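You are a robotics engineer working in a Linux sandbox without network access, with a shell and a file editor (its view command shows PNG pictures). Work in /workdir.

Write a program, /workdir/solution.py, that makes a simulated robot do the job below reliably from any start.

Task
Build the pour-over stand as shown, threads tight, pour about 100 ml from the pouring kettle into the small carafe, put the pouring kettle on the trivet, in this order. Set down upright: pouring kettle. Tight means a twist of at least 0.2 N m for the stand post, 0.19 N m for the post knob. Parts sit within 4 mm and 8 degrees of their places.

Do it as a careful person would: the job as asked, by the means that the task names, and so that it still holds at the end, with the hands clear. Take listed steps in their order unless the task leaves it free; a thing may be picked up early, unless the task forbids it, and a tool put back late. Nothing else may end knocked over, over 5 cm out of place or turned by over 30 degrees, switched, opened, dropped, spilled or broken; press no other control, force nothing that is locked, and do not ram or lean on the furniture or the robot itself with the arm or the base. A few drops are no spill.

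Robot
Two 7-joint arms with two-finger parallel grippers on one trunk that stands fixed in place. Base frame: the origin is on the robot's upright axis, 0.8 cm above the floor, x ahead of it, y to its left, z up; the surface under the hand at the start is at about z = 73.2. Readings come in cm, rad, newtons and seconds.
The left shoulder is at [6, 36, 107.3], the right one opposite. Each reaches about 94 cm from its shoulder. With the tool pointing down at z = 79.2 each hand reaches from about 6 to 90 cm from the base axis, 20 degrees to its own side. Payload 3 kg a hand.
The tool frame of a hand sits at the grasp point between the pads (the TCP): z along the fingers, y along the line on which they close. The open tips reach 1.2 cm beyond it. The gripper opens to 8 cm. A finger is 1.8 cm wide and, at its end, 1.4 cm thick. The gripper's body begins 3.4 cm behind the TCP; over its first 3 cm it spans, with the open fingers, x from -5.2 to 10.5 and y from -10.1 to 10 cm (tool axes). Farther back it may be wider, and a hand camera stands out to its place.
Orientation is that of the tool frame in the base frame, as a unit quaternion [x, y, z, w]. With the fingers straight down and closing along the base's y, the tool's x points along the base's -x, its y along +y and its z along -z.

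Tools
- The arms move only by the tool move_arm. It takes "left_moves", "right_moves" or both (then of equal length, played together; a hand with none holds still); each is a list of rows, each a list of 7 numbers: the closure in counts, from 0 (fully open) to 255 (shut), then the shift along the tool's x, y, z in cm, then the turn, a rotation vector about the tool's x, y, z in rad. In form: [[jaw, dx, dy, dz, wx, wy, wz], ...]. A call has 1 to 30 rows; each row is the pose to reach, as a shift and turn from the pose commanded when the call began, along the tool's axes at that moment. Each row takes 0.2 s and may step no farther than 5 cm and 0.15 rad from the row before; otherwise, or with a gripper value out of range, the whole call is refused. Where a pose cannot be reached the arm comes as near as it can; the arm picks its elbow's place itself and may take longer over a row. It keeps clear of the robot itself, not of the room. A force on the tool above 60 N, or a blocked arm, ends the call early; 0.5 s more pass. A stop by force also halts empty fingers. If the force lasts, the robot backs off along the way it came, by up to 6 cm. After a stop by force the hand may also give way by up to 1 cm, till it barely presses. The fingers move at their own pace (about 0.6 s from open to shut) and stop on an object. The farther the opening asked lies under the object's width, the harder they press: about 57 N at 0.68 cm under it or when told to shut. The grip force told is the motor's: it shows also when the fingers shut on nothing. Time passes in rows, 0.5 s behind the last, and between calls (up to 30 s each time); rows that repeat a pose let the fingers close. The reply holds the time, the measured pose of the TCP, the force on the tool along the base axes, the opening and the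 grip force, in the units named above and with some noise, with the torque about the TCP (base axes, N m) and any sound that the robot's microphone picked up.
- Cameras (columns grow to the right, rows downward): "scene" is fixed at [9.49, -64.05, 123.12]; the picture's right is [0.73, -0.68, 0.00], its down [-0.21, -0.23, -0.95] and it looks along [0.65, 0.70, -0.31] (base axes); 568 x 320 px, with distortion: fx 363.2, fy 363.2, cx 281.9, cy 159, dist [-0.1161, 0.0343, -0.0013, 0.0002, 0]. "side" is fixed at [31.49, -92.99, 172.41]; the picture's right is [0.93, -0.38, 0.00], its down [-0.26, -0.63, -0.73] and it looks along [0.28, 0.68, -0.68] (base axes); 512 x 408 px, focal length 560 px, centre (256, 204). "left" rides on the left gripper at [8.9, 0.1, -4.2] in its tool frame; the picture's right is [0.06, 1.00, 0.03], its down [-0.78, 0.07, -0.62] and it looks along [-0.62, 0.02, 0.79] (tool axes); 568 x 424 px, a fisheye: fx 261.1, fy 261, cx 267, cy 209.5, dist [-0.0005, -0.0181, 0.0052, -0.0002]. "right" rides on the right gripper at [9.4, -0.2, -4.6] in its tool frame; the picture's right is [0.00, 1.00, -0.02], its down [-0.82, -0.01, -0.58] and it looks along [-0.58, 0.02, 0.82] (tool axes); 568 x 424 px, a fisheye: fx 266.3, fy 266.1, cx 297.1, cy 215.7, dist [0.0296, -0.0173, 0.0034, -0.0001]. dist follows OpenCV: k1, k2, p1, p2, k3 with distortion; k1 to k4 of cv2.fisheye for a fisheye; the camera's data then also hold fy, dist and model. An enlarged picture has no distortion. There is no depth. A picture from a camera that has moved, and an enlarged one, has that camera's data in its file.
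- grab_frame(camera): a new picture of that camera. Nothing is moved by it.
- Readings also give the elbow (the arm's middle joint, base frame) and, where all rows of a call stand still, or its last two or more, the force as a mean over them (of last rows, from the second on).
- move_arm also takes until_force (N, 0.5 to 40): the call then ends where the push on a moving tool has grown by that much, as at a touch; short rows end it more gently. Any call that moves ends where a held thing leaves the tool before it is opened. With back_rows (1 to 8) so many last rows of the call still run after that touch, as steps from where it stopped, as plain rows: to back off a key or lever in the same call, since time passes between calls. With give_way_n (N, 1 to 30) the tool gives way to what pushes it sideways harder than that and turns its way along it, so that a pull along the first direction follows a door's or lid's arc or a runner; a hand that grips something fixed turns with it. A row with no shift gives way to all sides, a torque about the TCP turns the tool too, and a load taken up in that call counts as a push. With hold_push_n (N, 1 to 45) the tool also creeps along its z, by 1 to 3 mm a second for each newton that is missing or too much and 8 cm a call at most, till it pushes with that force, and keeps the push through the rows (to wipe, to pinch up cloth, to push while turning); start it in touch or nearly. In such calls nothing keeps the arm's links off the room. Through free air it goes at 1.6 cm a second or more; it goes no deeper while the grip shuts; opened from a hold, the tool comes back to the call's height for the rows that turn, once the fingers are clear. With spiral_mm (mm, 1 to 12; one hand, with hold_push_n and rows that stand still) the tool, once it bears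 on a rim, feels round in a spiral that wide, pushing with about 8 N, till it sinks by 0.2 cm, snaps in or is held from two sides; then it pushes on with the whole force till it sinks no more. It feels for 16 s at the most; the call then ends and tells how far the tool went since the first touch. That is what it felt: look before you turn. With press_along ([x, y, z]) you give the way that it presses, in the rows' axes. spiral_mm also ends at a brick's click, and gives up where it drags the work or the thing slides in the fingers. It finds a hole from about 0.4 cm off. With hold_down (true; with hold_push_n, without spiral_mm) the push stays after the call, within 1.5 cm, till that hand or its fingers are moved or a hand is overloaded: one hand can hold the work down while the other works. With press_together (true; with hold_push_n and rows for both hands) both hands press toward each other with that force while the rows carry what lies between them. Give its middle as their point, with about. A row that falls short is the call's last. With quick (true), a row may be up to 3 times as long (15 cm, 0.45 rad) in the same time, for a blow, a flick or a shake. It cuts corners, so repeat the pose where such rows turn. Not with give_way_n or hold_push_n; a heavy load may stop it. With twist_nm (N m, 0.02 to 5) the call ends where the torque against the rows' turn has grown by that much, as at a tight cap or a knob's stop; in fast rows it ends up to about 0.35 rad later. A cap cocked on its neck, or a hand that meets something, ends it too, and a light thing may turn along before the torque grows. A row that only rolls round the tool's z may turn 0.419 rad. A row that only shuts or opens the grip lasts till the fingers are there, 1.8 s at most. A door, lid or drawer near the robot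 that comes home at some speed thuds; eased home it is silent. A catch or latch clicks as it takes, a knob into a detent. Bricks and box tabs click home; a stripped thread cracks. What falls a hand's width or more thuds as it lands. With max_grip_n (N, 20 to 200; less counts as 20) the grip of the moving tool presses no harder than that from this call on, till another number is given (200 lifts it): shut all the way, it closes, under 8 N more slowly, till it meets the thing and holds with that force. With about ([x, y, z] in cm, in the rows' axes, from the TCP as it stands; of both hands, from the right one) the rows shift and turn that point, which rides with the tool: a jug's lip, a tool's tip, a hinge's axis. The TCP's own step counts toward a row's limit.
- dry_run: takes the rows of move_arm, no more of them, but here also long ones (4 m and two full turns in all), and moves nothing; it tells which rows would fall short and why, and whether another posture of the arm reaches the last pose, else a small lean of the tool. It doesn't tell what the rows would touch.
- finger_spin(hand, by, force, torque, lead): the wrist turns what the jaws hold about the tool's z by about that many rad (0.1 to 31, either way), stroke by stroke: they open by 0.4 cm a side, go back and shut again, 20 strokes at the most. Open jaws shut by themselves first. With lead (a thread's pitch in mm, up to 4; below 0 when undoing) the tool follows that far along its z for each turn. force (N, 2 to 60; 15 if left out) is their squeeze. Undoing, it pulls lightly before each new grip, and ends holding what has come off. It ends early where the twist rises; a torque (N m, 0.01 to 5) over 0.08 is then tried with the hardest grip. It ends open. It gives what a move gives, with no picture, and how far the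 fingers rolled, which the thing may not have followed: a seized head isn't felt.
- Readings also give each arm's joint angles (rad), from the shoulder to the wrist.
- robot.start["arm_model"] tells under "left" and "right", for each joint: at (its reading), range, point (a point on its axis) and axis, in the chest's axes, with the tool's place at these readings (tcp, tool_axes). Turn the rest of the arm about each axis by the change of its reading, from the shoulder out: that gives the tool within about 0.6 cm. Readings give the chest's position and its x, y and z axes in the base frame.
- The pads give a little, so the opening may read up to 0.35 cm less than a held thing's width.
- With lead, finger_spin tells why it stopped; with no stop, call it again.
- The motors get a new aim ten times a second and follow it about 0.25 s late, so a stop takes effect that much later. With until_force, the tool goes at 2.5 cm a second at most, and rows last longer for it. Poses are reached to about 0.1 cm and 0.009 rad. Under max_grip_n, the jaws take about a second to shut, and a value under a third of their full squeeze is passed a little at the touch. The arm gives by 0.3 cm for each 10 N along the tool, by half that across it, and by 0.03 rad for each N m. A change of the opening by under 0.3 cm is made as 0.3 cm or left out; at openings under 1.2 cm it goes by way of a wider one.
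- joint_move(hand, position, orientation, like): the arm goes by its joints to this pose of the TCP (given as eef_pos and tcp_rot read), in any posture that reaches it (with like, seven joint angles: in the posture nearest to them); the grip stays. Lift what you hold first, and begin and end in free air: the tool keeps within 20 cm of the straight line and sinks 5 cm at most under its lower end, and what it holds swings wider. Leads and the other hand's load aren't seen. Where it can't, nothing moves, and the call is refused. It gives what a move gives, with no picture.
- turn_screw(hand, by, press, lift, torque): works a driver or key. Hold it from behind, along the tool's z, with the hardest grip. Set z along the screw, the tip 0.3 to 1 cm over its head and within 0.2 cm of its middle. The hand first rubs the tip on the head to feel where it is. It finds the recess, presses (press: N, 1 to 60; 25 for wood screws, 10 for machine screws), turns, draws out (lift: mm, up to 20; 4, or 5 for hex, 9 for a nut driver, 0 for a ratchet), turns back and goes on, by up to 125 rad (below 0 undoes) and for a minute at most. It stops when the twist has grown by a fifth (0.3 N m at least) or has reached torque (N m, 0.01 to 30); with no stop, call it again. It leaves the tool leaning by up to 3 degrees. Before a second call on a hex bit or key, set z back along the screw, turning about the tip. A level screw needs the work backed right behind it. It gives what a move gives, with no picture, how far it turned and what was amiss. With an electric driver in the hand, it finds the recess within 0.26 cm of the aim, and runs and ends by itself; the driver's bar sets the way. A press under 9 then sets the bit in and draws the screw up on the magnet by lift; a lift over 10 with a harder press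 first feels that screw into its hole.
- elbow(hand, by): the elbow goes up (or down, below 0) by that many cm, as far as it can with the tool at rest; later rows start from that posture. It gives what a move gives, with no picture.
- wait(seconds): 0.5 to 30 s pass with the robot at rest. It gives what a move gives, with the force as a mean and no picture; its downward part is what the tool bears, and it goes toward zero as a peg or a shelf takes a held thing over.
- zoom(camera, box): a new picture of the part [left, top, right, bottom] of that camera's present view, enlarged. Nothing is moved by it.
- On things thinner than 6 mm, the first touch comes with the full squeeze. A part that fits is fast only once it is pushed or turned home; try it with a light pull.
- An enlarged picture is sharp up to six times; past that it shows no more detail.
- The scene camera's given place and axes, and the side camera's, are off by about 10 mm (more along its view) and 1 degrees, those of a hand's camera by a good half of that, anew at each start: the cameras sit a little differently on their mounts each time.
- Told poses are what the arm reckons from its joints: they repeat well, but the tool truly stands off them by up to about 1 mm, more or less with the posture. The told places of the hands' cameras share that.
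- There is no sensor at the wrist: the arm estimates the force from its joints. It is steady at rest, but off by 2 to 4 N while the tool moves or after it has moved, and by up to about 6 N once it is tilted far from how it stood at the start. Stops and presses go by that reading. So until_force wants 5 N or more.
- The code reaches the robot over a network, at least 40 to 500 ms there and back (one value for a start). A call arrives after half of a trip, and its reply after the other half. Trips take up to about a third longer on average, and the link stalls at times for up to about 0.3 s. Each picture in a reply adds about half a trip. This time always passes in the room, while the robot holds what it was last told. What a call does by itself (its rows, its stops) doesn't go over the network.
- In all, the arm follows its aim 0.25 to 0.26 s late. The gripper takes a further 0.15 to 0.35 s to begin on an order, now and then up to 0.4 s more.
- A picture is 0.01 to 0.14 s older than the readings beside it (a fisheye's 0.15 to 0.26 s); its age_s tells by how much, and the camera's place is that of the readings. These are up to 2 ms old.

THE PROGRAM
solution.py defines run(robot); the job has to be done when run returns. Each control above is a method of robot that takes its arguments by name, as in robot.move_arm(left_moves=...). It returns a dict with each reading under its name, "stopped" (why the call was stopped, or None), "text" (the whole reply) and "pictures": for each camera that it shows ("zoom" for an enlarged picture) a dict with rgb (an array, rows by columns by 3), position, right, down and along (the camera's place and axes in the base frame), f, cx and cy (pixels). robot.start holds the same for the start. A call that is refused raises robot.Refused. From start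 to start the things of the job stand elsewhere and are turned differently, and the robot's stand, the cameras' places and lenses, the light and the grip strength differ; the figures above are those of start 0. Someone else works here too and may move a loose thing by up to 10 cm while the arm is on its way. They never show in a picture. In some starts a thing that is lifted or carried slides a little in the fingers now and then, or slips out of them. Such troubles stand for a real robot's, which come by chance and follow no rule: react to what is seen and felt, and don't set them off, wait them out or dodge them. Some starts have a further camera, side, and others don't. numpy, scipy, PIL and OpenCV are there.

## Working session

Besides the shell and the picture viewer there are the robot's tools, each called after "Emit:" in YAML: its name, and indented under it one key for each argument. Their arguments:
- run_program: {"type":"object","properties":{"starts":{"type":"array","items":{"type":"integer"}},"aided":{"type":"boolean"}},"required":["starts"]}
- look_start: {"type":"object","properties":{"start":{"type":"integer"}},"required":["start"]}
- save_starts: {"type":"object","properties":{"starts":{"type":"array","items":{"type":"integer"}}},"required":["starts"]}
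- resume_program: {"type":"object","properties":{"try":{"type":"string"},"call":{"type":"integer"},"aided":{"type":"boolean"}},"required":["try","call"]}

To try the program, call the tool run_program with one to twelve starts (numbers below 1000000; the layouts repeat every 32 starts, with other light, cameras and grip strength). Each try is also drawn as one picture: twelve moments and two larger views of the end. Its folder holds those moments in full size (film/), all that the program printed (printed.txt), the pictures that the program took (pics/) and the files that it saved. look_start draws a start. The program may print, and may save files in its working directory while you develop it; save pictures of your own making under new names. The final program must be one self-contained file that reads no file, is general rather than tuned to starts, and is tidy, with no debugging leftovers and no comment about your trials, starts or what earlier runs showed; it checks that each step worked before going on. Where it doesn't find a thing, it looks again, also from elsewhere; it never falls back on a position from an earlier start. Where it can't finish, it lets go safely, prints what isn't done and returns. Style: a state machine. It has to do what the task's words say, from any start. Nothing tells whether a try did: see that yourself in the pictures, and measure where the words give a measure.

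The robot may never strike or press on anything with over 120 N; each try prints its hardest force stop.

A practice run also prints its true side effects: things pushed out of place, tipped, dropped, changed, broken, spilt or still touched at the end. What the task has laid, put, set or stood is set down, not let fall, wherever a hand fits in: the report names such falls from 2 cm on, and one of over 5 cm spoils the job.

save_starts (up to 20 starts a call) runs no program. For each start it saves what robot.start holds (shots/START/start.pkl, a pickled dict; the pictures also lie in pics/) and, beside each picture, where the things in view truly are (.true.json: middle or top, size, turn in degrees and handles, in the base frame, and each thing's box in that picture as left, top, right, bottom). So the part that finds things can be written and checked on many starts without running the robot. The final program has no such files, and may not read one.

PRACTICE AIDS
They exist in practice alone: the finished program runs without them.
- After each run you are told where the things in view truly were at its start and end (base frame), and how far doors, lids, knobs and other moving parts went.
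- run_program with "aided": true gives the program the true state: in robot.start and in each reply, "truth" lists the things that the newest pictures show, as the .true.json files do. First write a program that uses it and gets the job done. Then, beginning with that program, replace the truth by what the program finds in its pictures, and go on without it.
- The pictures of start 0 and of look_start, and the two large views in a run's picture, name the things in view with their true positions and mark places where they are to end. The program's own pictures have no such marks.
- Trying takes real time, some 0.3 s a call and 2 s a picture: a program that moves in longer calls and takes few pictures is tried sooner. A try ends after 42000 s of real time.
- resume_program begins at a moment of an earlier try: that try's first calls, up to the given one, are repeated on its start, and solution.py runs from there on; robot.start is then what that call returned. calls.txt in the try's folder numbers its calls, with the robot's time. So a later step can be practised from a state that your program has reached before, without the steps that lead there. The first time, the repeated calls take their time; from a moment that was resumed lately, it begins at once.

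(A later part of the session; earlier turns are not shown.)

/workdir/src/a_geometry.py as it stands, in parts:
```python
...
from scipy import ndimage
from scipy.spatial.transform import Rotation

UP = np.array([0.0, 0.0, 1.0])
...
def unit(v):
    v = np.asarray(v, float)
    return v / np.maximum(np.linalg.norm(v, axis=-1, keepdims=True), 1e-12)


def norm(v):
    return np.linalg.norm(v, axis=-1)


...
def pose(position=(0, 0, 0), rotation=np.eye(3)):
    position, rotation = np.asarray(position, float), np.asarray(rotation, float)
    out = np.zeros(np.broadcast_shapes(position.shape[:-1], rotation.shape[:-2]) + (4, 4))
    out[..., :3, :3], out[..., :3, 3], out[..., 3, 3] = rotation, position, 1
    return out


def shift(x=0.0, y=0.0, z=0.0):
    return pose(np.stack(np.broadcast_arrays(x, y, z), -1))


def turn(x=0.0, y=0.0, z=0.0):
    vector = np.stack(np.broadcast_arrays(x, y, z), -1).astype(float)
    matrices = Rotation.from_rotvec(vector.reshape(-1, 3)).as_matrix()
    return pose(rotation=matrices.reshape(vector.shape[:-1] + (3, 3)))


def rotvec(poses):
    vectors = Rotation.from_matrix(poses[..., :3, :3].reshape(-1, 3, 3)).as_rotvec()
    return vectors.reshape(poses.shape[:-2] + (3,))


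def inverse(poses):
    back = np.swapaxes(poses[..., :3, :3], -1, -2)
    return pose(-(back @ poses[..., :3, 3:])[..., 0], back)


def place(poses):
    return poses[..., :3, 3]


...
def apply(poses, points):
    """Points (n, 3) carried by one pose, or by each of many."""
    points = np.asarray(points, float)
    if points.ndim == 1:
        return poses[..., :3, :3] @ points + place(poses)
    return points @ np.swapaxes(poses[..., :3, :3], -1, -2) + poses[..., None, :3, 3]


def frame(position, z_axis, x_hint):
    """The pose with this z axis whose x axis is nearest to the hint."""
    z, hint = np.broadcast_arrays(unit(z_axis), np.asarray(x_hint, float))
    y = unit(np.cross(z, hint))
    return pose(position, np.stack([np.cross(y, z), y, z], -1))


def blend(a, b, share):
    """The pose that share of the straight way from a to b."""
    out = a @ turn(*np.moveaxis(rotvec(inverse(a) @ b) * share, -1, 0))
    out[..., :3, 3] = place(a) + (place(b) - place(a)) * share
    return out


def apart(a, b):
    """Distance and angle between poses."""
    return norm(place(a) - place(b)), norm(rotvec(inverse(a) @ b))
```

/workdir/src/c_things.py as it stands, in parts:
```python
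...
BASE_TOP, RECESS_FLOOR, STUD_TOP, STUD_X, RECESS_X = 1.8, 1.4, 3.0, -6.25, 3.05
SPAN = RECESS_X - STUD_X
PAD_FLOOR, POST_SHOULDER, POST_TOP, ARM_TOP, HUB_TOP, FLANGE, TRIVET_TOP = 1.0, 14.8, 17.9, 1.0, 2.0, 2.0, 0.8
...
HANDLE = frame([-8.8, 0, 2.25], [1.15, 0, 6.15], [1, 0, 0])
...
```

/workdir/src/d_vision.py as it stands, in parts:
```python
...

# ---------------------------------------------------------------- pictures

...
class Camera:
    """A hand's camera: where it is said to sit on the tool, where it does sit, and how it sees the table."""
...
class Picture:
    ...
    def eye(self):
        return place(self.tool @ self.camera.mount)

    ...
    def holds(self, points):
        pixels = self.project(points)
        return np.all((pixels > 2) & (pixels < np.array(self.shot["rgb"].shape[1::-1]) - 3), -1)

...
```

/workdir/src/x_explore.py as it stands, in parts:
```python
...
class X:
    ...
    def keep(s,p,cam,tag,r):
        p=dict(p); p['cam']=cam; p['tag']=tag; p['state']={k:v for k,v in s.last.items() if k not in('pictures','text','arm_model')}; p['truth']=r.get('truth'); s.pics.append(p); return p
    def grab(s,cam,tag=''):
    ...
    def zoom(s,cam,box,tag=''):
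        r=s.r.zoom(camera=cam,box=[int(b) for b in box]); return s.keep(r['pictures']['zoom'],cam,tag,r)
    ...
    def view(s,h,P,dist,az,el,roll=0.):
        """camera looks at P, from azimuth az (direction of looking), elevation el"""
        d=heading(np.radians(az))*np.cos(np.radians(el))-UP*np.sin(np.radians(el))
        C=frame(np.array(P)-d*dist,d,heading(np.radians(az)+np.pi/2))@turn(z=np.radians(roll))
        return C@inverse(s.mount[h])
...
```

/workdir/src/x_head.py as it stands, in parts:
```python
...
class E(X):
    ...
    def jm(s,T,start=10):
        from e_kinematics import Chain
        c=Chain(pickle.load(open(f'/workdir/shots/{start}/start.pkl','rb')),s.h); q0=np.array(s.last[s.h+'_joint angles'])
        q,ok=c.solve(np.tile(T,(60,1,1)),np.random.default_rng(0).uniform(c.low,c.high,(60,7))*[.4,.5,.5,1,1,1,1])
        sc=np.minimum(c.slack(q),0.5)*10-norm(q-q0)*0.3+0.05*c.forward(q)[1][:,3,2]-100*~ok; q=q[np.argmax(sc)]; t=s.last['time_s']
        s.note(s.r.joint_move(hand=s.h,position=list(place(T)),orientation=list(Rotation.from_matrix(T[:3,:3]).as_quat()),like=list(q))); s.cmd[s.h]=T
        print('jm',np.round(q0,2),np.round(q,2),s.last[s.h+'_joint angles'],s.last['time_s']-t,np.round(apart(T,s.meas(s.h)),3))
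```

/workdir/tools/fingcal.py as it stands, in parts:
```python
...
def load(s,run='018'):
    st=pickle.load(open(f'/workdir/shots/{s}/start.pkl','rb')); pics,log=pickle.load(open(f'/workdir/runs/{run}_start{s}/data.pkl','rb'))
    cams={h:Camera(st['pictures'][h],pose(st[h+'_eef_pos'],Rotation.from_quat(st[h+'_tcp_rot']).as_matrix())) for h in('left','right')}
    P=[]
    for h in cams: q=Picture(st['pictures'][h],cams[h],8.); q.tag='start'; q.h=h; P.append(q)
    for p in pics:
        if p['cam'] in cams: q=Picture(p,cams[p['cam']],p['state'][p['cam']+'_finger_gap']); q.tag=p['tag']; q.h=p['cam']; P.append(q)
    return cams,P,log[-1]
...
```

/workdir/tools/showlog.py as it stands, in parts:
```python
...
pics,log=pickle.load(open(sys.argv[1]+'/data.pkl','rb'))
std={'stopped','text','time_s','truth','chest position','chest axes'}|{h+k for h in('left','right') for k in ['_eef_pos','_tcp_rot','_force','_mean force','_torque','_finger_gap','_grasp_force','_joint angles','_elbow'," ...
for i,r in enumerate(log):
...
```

View /workdir/tmp/a.png

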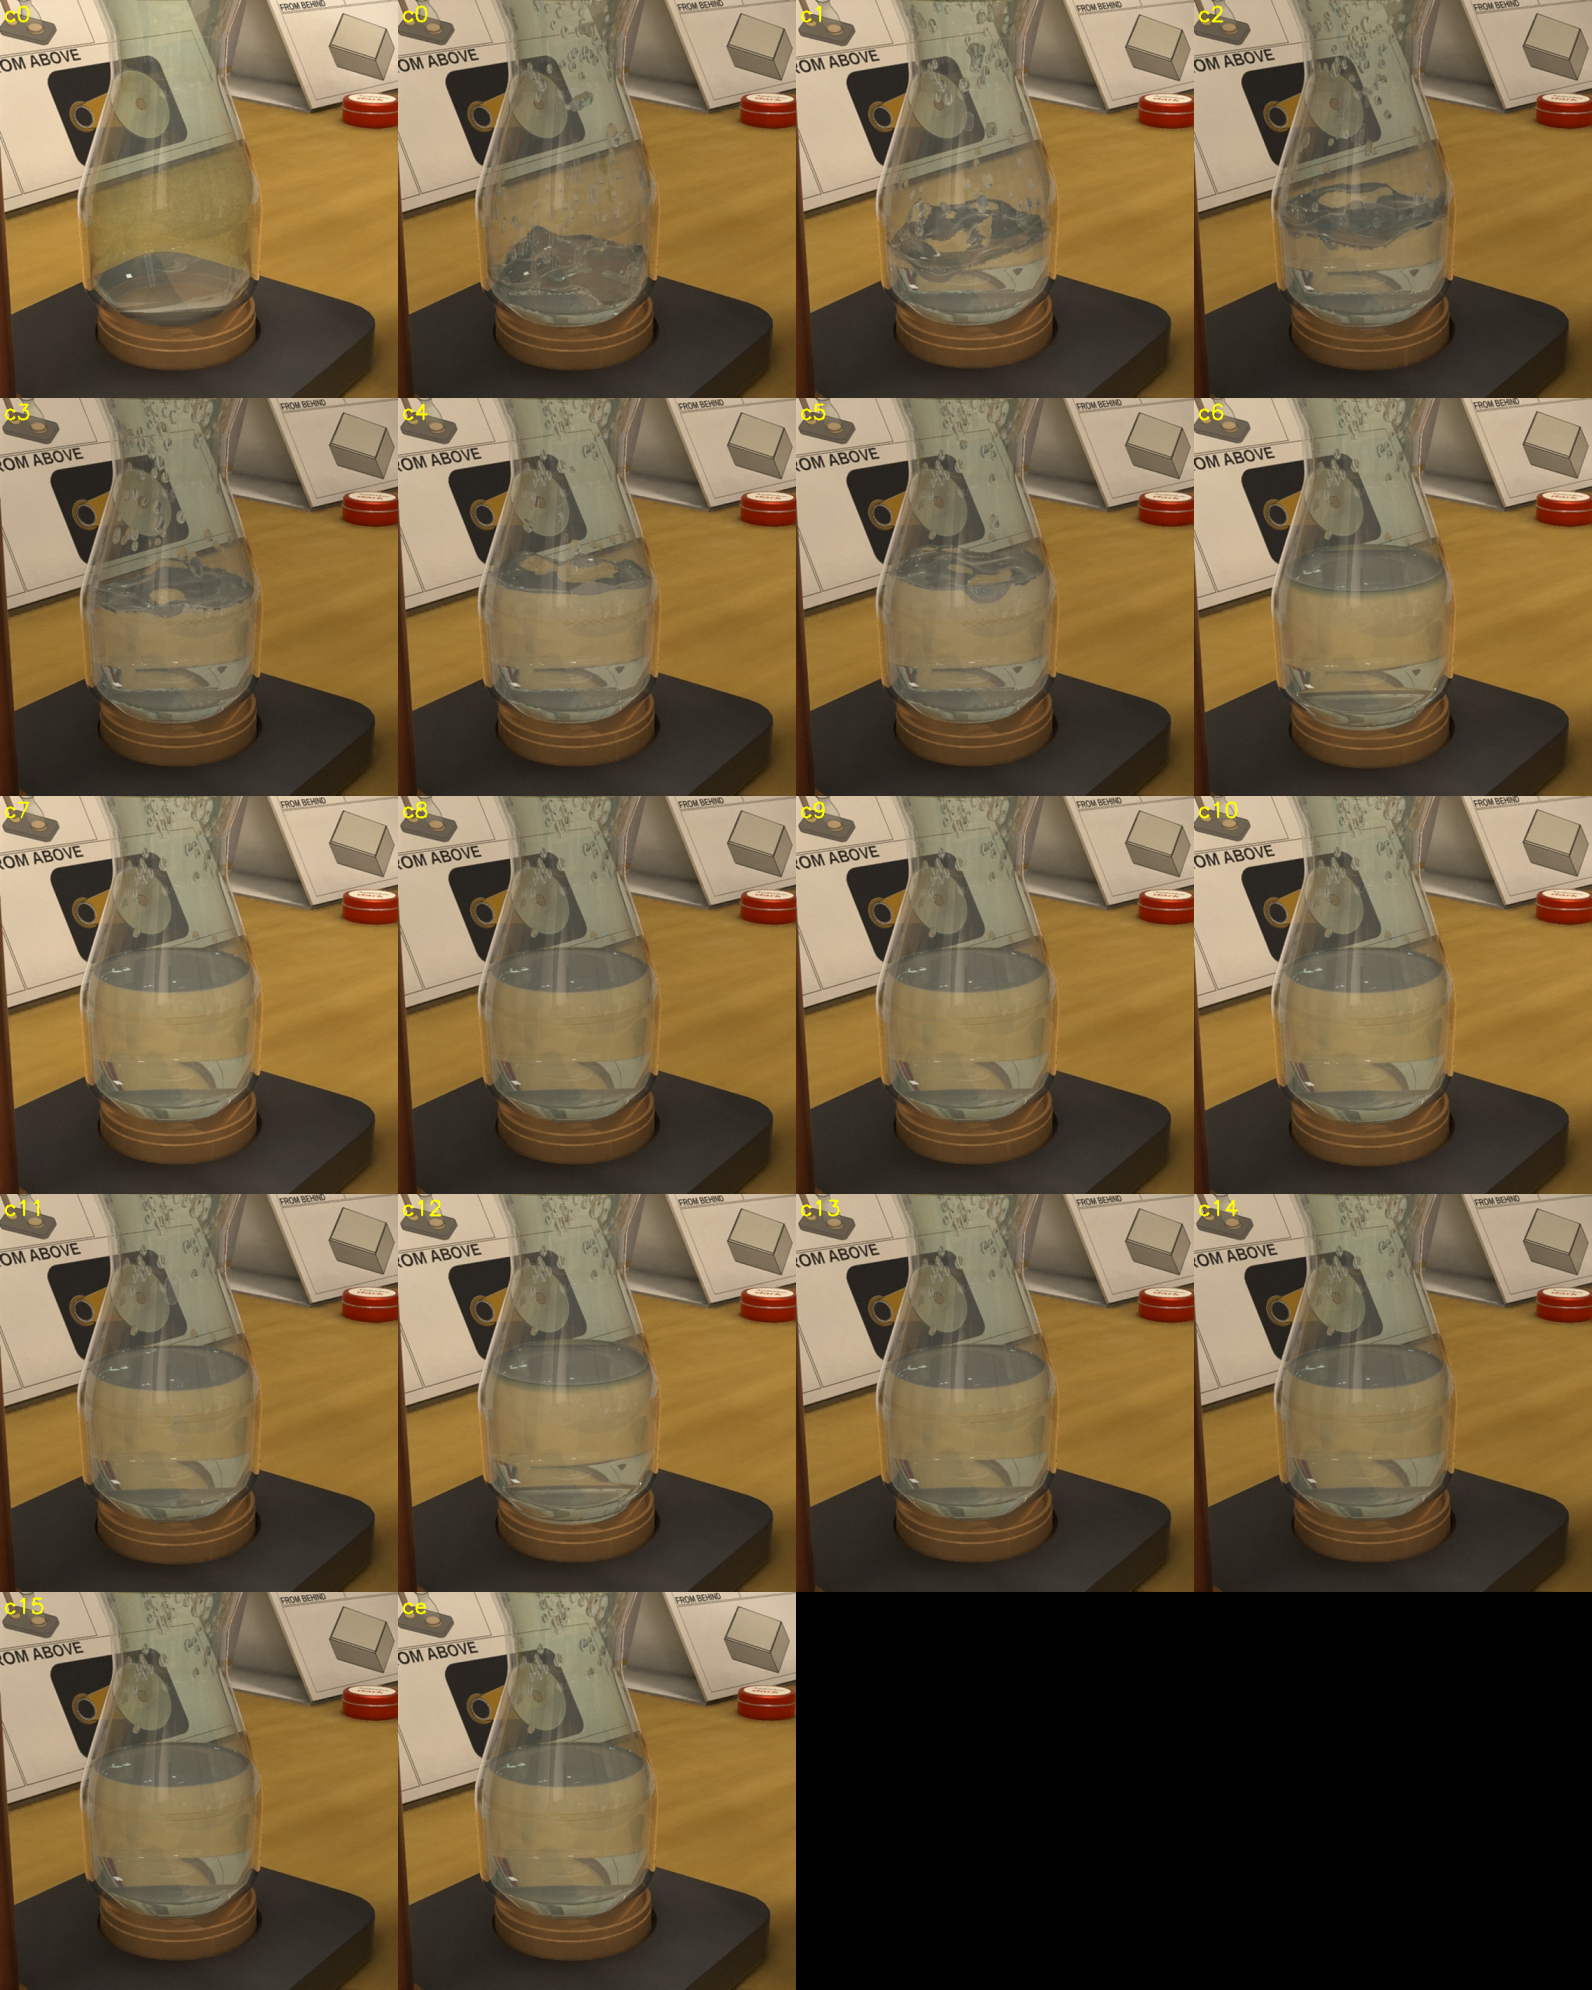

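```bash
cd /workdir
cat >> src/c_things.py <<'EOF'


def pinches(point, tilts, depth=0.0, rise=0.0):
    """Tool poses that close along y on a point, leaning from straight down by these degrees, either way round."""
    tilts = np.radians(tilts)
    poses = shift(z=rise * abs(np.sin(tilts))) @ pose(point) @ turn(y=np.pi - tilts) @ shift(z=-depth)
    return np.concatenate([poses, poses @ turn(z=np.pi)])


@dataclass
class Part:
    """How a thing is held and where it goes. The first grasp is the best, and the only one to screw with."""
    parent: str
    seat: np.ndarray
    entry: float
    width: float
    opening: float
    grasps: np.ndarray
    thread: float = 0.0
    grip: float = 200.0
    round: bool = True

    def __post_init__(self):
        self.grasps = np.concatenate(self.grasps)
        self.dislike = 1.2 * np.arccos(np.clip(self.grasps[:, :3, 2] @ self.grasps[0, :3, 2], -1, 1))


PARTS = {
    "cork pad": Part("base", shift(RECESS_X, 0, RECESS_FLOOR), entry=0.4, width=5.85, opening=7.8, grip=40,
                     grasps=[pinches(UP, [0, 15, 30], 0.85, 0.5)]),
    "carafe": Part("cork pad", shift(z=PAD_FLOOR), entry=0.5, width=4.3, opening=7.4, grip=40,
                   grasps=[pinches(9.6 * UP, [0, 15], 0.2), pinches(9.6 * UP, [30, 50, 70], 0.7)]),
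    "post": Part("base", shift(STUD_X, 0, BASE_TOP), entry=0.6, width=2.1, opening=4.2, thread=0.6,
                 grasps=[pinches(14.9 * UP, [0])[:1], pinches(12 * UP, [60, 75, 90], 0.45), pinches(8 * UP, [65, 90], 0.4),
                         pinches(5 * UP, [65], 0.3)]),
    "brass arm": Part("post", shift(z=POST_SHOULDER), entry=3.1, width=2.55, opening=4.2, round=False,
                      grasps=[turn(z=a) @ pinches(1.55 * UP, [0, -15, 15, -30, 30], 0.8, 0.5) for a in (0, -0.5, 0.5)]),
    "knob": Part("brass arm", shift(z=HUB_TOP), entry=0.3, width=2.65, opening=4.4, thread=0.8,
                 grasps=[pinches(0.75 * UP, [0, 15, 30], 0.75, 0.5)]),
    "dripper": Part("brass arm", shift(SPAN, 0, -1.3), entry=2.3, width=0.5, opening=2.5, grip=40,
                    grasps=[shift(0, 3.95, 5.85) @ turn(x=-0.49) @ pinches(0 * UP, [0, -20, 20, -40, 40], 0, 0.3)]),
    "kettle": Part("trivet", shift(z=TRIVET_TOP), entry=1.0, width=2.0, opening=4.4, round=False,
                   grasps=[pinches([-8.0, 0, 6.5], [50, 70]), pinches([-7.9, 0, 7.1], [30, 10, -10], 0.3)]
                   + [HANDLE @ turn(z=a) @ pinches(4.9 * UP, [15, 40], 0.3) for a in (-1.5, -0.75, 0.75, 1.5)]),
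}
EOF
sed -i '1i from dataclasses import dataclass\nfrom enum import Enum, auto\n' src/a_geometry.py
sed -i 's/^from scipy.spatial.transform import Rotation/from scipy.sparse import csgraph\nfrom scipy.spatial.transform import Rotation/' src/a_geometry.py
cat >> src/a_geometry.py <<'EOF'


def all_round(count):
    return turn(z=np.arange(count) * 2 * np.pi / count)


def box_distance(points, low, high):
    beyond = np.maximum(low - points, points - high)
    return norm(np.maximum(beyond, 0)) + np.minimum(beyond.max(-1), 0)
EOF
cat > src/e_kinematics.py <<'EOF'
from d_vision import *


# ---------------------------------------------------------------- the robot

STRETCHED = 0.6


def filled(low, high, radius, margin=0.0):
    """Balls (x, y, z, radius) that fill a box."""
    ticks = [np.linspace(a + radius, b - radius, int((b - a - 2 * radius) / (1.3 * radius) + 1.9)) for a, b in zip(low, high)]
    return np.stack(np.meshgrid(*ticks, radius + margin), -1).reshape(-1, 4)


FINGER = np.concatenate([filled((-0.9, 0, -0.9), (0.9, 1.43, 1.2), 0.5), filled((-1.05, 1.0, -3.4), (1.05, 2.55, -1.0), 0.75)])
PALM = np.concatenate([filled((-3.1, -10.2, -10.8), (3.1, 10.2, -3.4), 1.9, 0.5),
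                       filled((-5.2, -1.6, -8.1), (-2.0, 1.6, -4.4), 1.6, 0.6),
                       filled((3.0, -1.6, -8.6), (11.8, 1.6, -3.5), 1.6, 0.6)])
HAND_BULK = np.array([(0, 0, -26, 5.5), (0, 0, -20, 5.5), (0, 0, -14, 5.5), (0, 0, -7, 5), (0, -6, -7, 4.7), (0, 6, -7, 4.7),
                      (9, 0, -6, 2.9), (0, 0, -1, 2.5)])
FOREARM = np.array([(38, 0, 9), (30, 0, 6.5), (23, 0, 6.5), (16, 5, 6), (8, 8, 5.3), (0, 8, 5.5), (8, 0, 5), (0, 0, 6)])


def hand_balls(gap):
    """Balls that fill the fingers and then the palm, in the tool's frame."""
    finger = FINGER + [0, gap / 2, 0, 0]
    return np.concatenate([finger, finger * [1, -1, 1, 1], PALM])


class Chain:
    """One arm's joints, from the robot's arm model. Works on many postures at once."""

    def __init__(self, start, side):
        model = start["arm_model"][side]
        chest = pose(start["chest position"], np.transpose(start["chest axes"]))
        self.home = np.array(model["at"])
        self.low, self.high = np.transpose(model["range"])
        self.points = apply(chest, model["point"])
        self.axes = unit(model["axis"]) @ chest[:3, :3].T
        self.tool = chest @ frame(model["tcp"], model["tool_axes"][2], model["tool_axes"][0])
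        self.cross = np.array([np.cross(np.eye(3), axis) for axis in self.axes])

    def forward(self, q):
        """The tool's pose, and a point on each joint's axis with that axis."""
        rotation, offset = np.tile(np.eye(3), (len(q), 1, 1)), np.zeros((len(q), 3))
        points, axes = np.empty((2, len(q), 7, 3))
        for j, cross in enumerate(self.cross):
            angle = (q[:, j] - self.home[j])[:, None, None]
            points[:, j], axes[:, j] = rotation @ self.points[j] + offset, rotation @ self.axes[j]
            rotation = rotation @ (np.eye(3) + np.sin(angle) * cross + (1 - np.cos(angle)) * (cross @ cross))
            offset = points[:, j] - rotation @ self.points[j]
        return pose(offset, rotation) @ self.tool, points, axes

    def bulk(self, q):
        """Middles and radii of coarse balls round the forearm and then the hand."""
        tools, points, axes = self.forward(q)
        forearm = points[:, 4:5] + FOREARM[:, :2] @ axes[:, 4:6]
        return np.concatenate([forearm, apply(tools, HAND_BULK[:, :3])], 1), np.r_[FOREARM[:, 2], HAND_BULK[:, 3]]

    def step(self, q, goals, damping=1e-4, drift=None):
        """The least joint motion toward the goals (as the robot's own solver takes it), and the error before it."""
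        tools, points, axes = self.forward(q)
        error = np.concatenate([(place(goals) - place(tools)) / 100, rotvec(goals @ inverse(tools))], -1)[..., None]
        across = np.concatenate([np.cross(axes, place(tools)[:, None] - points) / 100, axes], -1)
        jacobian = np.swapaxes(across, 1, 2)
        drift = np.zeros(q.shape + (1,)) if drift is None else drift[..., None]
        change = (across @ np.linalg.solve(jacobian @ across + damping * np.eye(6), error - jacobian @ drift) + drift)[..., 0]
        return change * np.minimum(1, 0.5 / (norm(change)[:, None] + 1e-9)), norm(error[:, :3, 0]) * 100 + norm(error[:, 3:, 0]) * 10

    def slack(self, q):
        """How far each posture is from a joint's end or from a stretched arm."""
        return np.minimum(np.minimum(q - self.low, self.high - q).min(-1), q[..., 3] - STRETCHED)

    def track(self, q, goals, rounds=4):
        """The postures after short straight moves to the goals, and their slack (below 0 if they don't arrive)."""
        for _ in range(rounds):
            change, miss = self.step(q, goals)
            q = q + change
        return q, np.where(miss < 0.3, self.slack(q), -1)

    def solve(self, goals, rounds=24):
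        """Several postures for each goal that keep off the joints' ends, and their slack."""
        seeds = np.array([(0, 0.2, 0, 1.8, 0, 1.2, 0.7), (0, 0.2, 0, 1.8, 0, 1.2, -2.2), (0.3, 0.4, 0, 1.9, -1.7, 1.0, 0.7),
                          (0.3, 0.4, 0, 1.9, -1.7, 1.0, -2.2), (-0.3, 0.4, 0, 1.9, 1.7, 1.0, 0.7), (-0.3, 0.4, 0, 1.9, 1.7, 1.0, -2.2)])
        q, goals = np.tile(seeds, (len(goals), 1)), np.repeat(goals, len(seeds), 0)
        away = place(goals) - self.points[0]
        q[:, 0] += self.axes[0, 2] * np.arctan2(away[:, 1], away[:, 0])
        low = np.where(np.arange(7) == 3, STRETCHED, self.low)
        for _ in range(rounds):
            drift = np.maximum(self.low + 0.7 - q, 0) - np.maximum(q - self.high + 0.7, 0)
            drift[:, 2] -= 0.2 * q[:, 2]
            q = np.clip(q + self.step(q, goals, 2e-3, 0.5 * drift)[0], low, self.high)
        q, slack = self.track(q, goals, 3)
        return q.reshape(-1, len(seeds), 7), slack.reshape(-1, len(seeds))


class Trouble(Exception):
    """A step did not work out; lost names the things that have to be looked for anew."""

    def __init__(self, message, *lost):
        super().__init__(message)
        self.lost = lost


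class Hand:
    """One arm of the robot with its gripper and camera, and what it holds."""

    def __init__(self, robot, side):
        self.robot, self.side, self.chain = robot, side, Chain(robot.start, side)
        self.outward = np.sign(self.chain.points[0, 1])
        self.held = self.hold = self.way_out = None
        self.note(robot.start)
        self.camera = Camera(robot.start["pictures"][side], self.tool)
        self.jaw = 0

    def note(self, reply):
        """Takes in the readings of a reply, and gives the reason why its call was stopped."""
        self.reply = reply
        self.tool = pose(self.reading("eef_pos"), Rotation.from_quat(self.reading("tcp_rot")).as_matrix())
        self.q, self.gap = np.array(self.reading("joint angles")), self.reading("finger_gap")
        return reply.get("stopped")

    def reading(self, name):
        return self.reply[f"{self.side}_{name}"]

    def play(self, steps, **options):
        rows = [[self.jaw, *row] for row in np.c_[place(steps), rotvec(steps)].tolist()]
        return self.note(self.robot.move_arm(**{f"{self.side}_moves": rows}, **options))

    def stay(self, rows, **options):
        return self.play(shift(np.zeros(rows)), **options)

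    def grip(self, opening, force=200):
        self.jaw = round(255 * (1 - opening / 8))
        self.stay(1, max_grip_n=force)

    def follow(self, waypoints, pace, **options):
        """Goes smoothly through the poses, at that share of the top speed. Gives the reason for a stop."""
        way = np.array([self.tool, *waypoints])
        far, angle = apart(way[:-1], way[1:])
        marks = np.r_[0, np.cumsum(np.maximum(far / 5, angle / 0.15) / pace + 1e-6)]
        calls = int(marks[-1] / 17) + 1
        rows = int(marks[-1] / calls * np.pi / 2) + 1
        eased = (1 - np.cos(np.pi * np.minimum(np.arange(1, rows + 3) / rows, 1))) / 2
        start = way[0]
        for call in range(calls):
            index = np.interp((call + eased) / calls * marks[-1], marks, np.arange(len(way)))
            i = np.minimum(index.astype(int), len(way) - 2)
            poses = blend(way[i], way[i + 1], (index - i)[:, None])
            if stopped := self.play(inverse(start) @ poses, **options):
                return stopped
            start = poses[-1]
        return None

    def glide(self, waypoints, pace, **options):
        """Follows the poses through free air, and makes sure of arriving."""
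        stopped = self.follow(waypoints, pace, **options)
        far, angle = apart(self.tool, waypoints[-1])
        if stopped or far > 1.2 or angle > 0.06:
            raise Trouble(f"the {self.side} hand did not arrive: {stopped or 'out of reach'}")

    def swing(self, q, tool):
        """Goes by the joints to the tool's pose, in this posture."""
        orientation = Rotation.from_matrix(tool[:3, :3]).as_quat()
        if stopped := self.note(self.robot.joint_move(hand=self.side, position=place(tool).tolist(),
                                                      orientation=orientation.tolist(), like=q.tolist())):
            raise Trouble(f"the {self.side} hand did not arrive: {stopped}")

    def spin(self, angle, torque):
        """Screws the held thing by that angle at most, and tells whether it resisted with the torque."""
        stopped = self.note(self.robot.finger_spin(hand=self.side, by=angle, force=30, torque=torque,
                                                   lead=float(np.copysign(THREAD_LEAD, angle))))
        self.jaw = round(255 * (1 - self.gap / 8))
        if stopped and "twist" not in stopped:
            raise Trouble(f"screwing failed: {stopped}")
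        return bool(stopped)

    def weigh(self, seconds):
        """The downward force on the resting tool, as millilitres of water."""
        self.note(self.robot.wait(seconds=seconds))
        return -self.reading("mean force")[2] / 0.00981

    def look(self, points=None):
        """A picture enlarged round the points, or the camera's whole view."""
        box = None if points is None else self.camera.box(self.tool, points)
        if box is None:
            return Picture(self.robot.grab_frame(camera=self.side)["pictures"][self.side], self.camera, self.gap)
        return Picture(self.robot.zoom(camera=self.side, box=box)["pictures"]["zoom"], self.camera, self.gap)
EOF
sed -i 's/^SPAN = RECESS_X - STUD_X/SPAN = RECESS_X - STUD_X\nTHREAD_LEAD, DRIPPER_TOP = 1.5, 7.1/' src/c_things.py
python - <<'EOF'
import pickle
pics,log=pickle.load(open('/workdir/runs/013_start10/data.pkl','rb'))
print([k for k in log[-1] if k.startswith('right')])
for r in log[5:48]: print(r['time_s'],r.get('right_mean force',[0,0,None])[2],r['right_force'][2],end=' | ')
EOF
```

```text
['right_eef_pos', 'right_tcp_rot', 'right_force', 'right_torque', 'right_finger_gap', 'right_grasp_force', 'right_joint angles', 'right_elbow', 'right hand out of reach, approached as far as the arm can', "right joints allow a turn about the tool's z of"]
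578.7 -7.26 -7.3 | 580.5 -7.28 -7.2 | 582.2 -7.28 -7.2 | 584.8 None -6.8 | 586.5 -7.16 -7.2 | 588.3 -7.16 -7.1 | 590.0 -7.17 -7.2 | 592.5 None -6.3 | 594.2 -6.38 -6.4 | 596.0 -6.41 -6.4 | 597.8 -6.43 -6.4 | 600.2 None -6.6 | 602.0 -6.54 -6.6 | 603.7 -6.6 -6.6 | 605.5 -6.58 -6.6 | 607.9 None -7.5 | 609.7 -7.56 -7.5 | 611.4 -7.54 -7.5 | 613.2 -7.54 -7.6 | 615.8 None -7.3 | 617.5 -7.07 -7.0 | 619.2 -7.02 -7.0 | 621.0 -6.96 -6.9 | 623.5 None -5.0 | 625.3 -4.94 -4.8 | 627.0 -4.87 -4.9 | 628.8 -4.8 -4.8 | 631.2 None -5.5 | 633.0 -5.66 -5.6 | 634.7 -5.53 -5.6 | 636.5 -5.46 -5.4 | 639.1 None -5.1 | 640.8 -4.96 -4.9 | 642.6 -4.52 -3.8 | 644.3 -3.81 -3.7 | 646.8 None -4.4 | 648.5 -4.09 -4.0 | 650.2 -4.01 -4.0 | 652.0 -3.94 -3.9 | 654.5 None -3.5 | 656.2 -2.99 -3.0 | 657.9 -2.97 -3.0 | 659.7 -2.9 -3.0 | 
```

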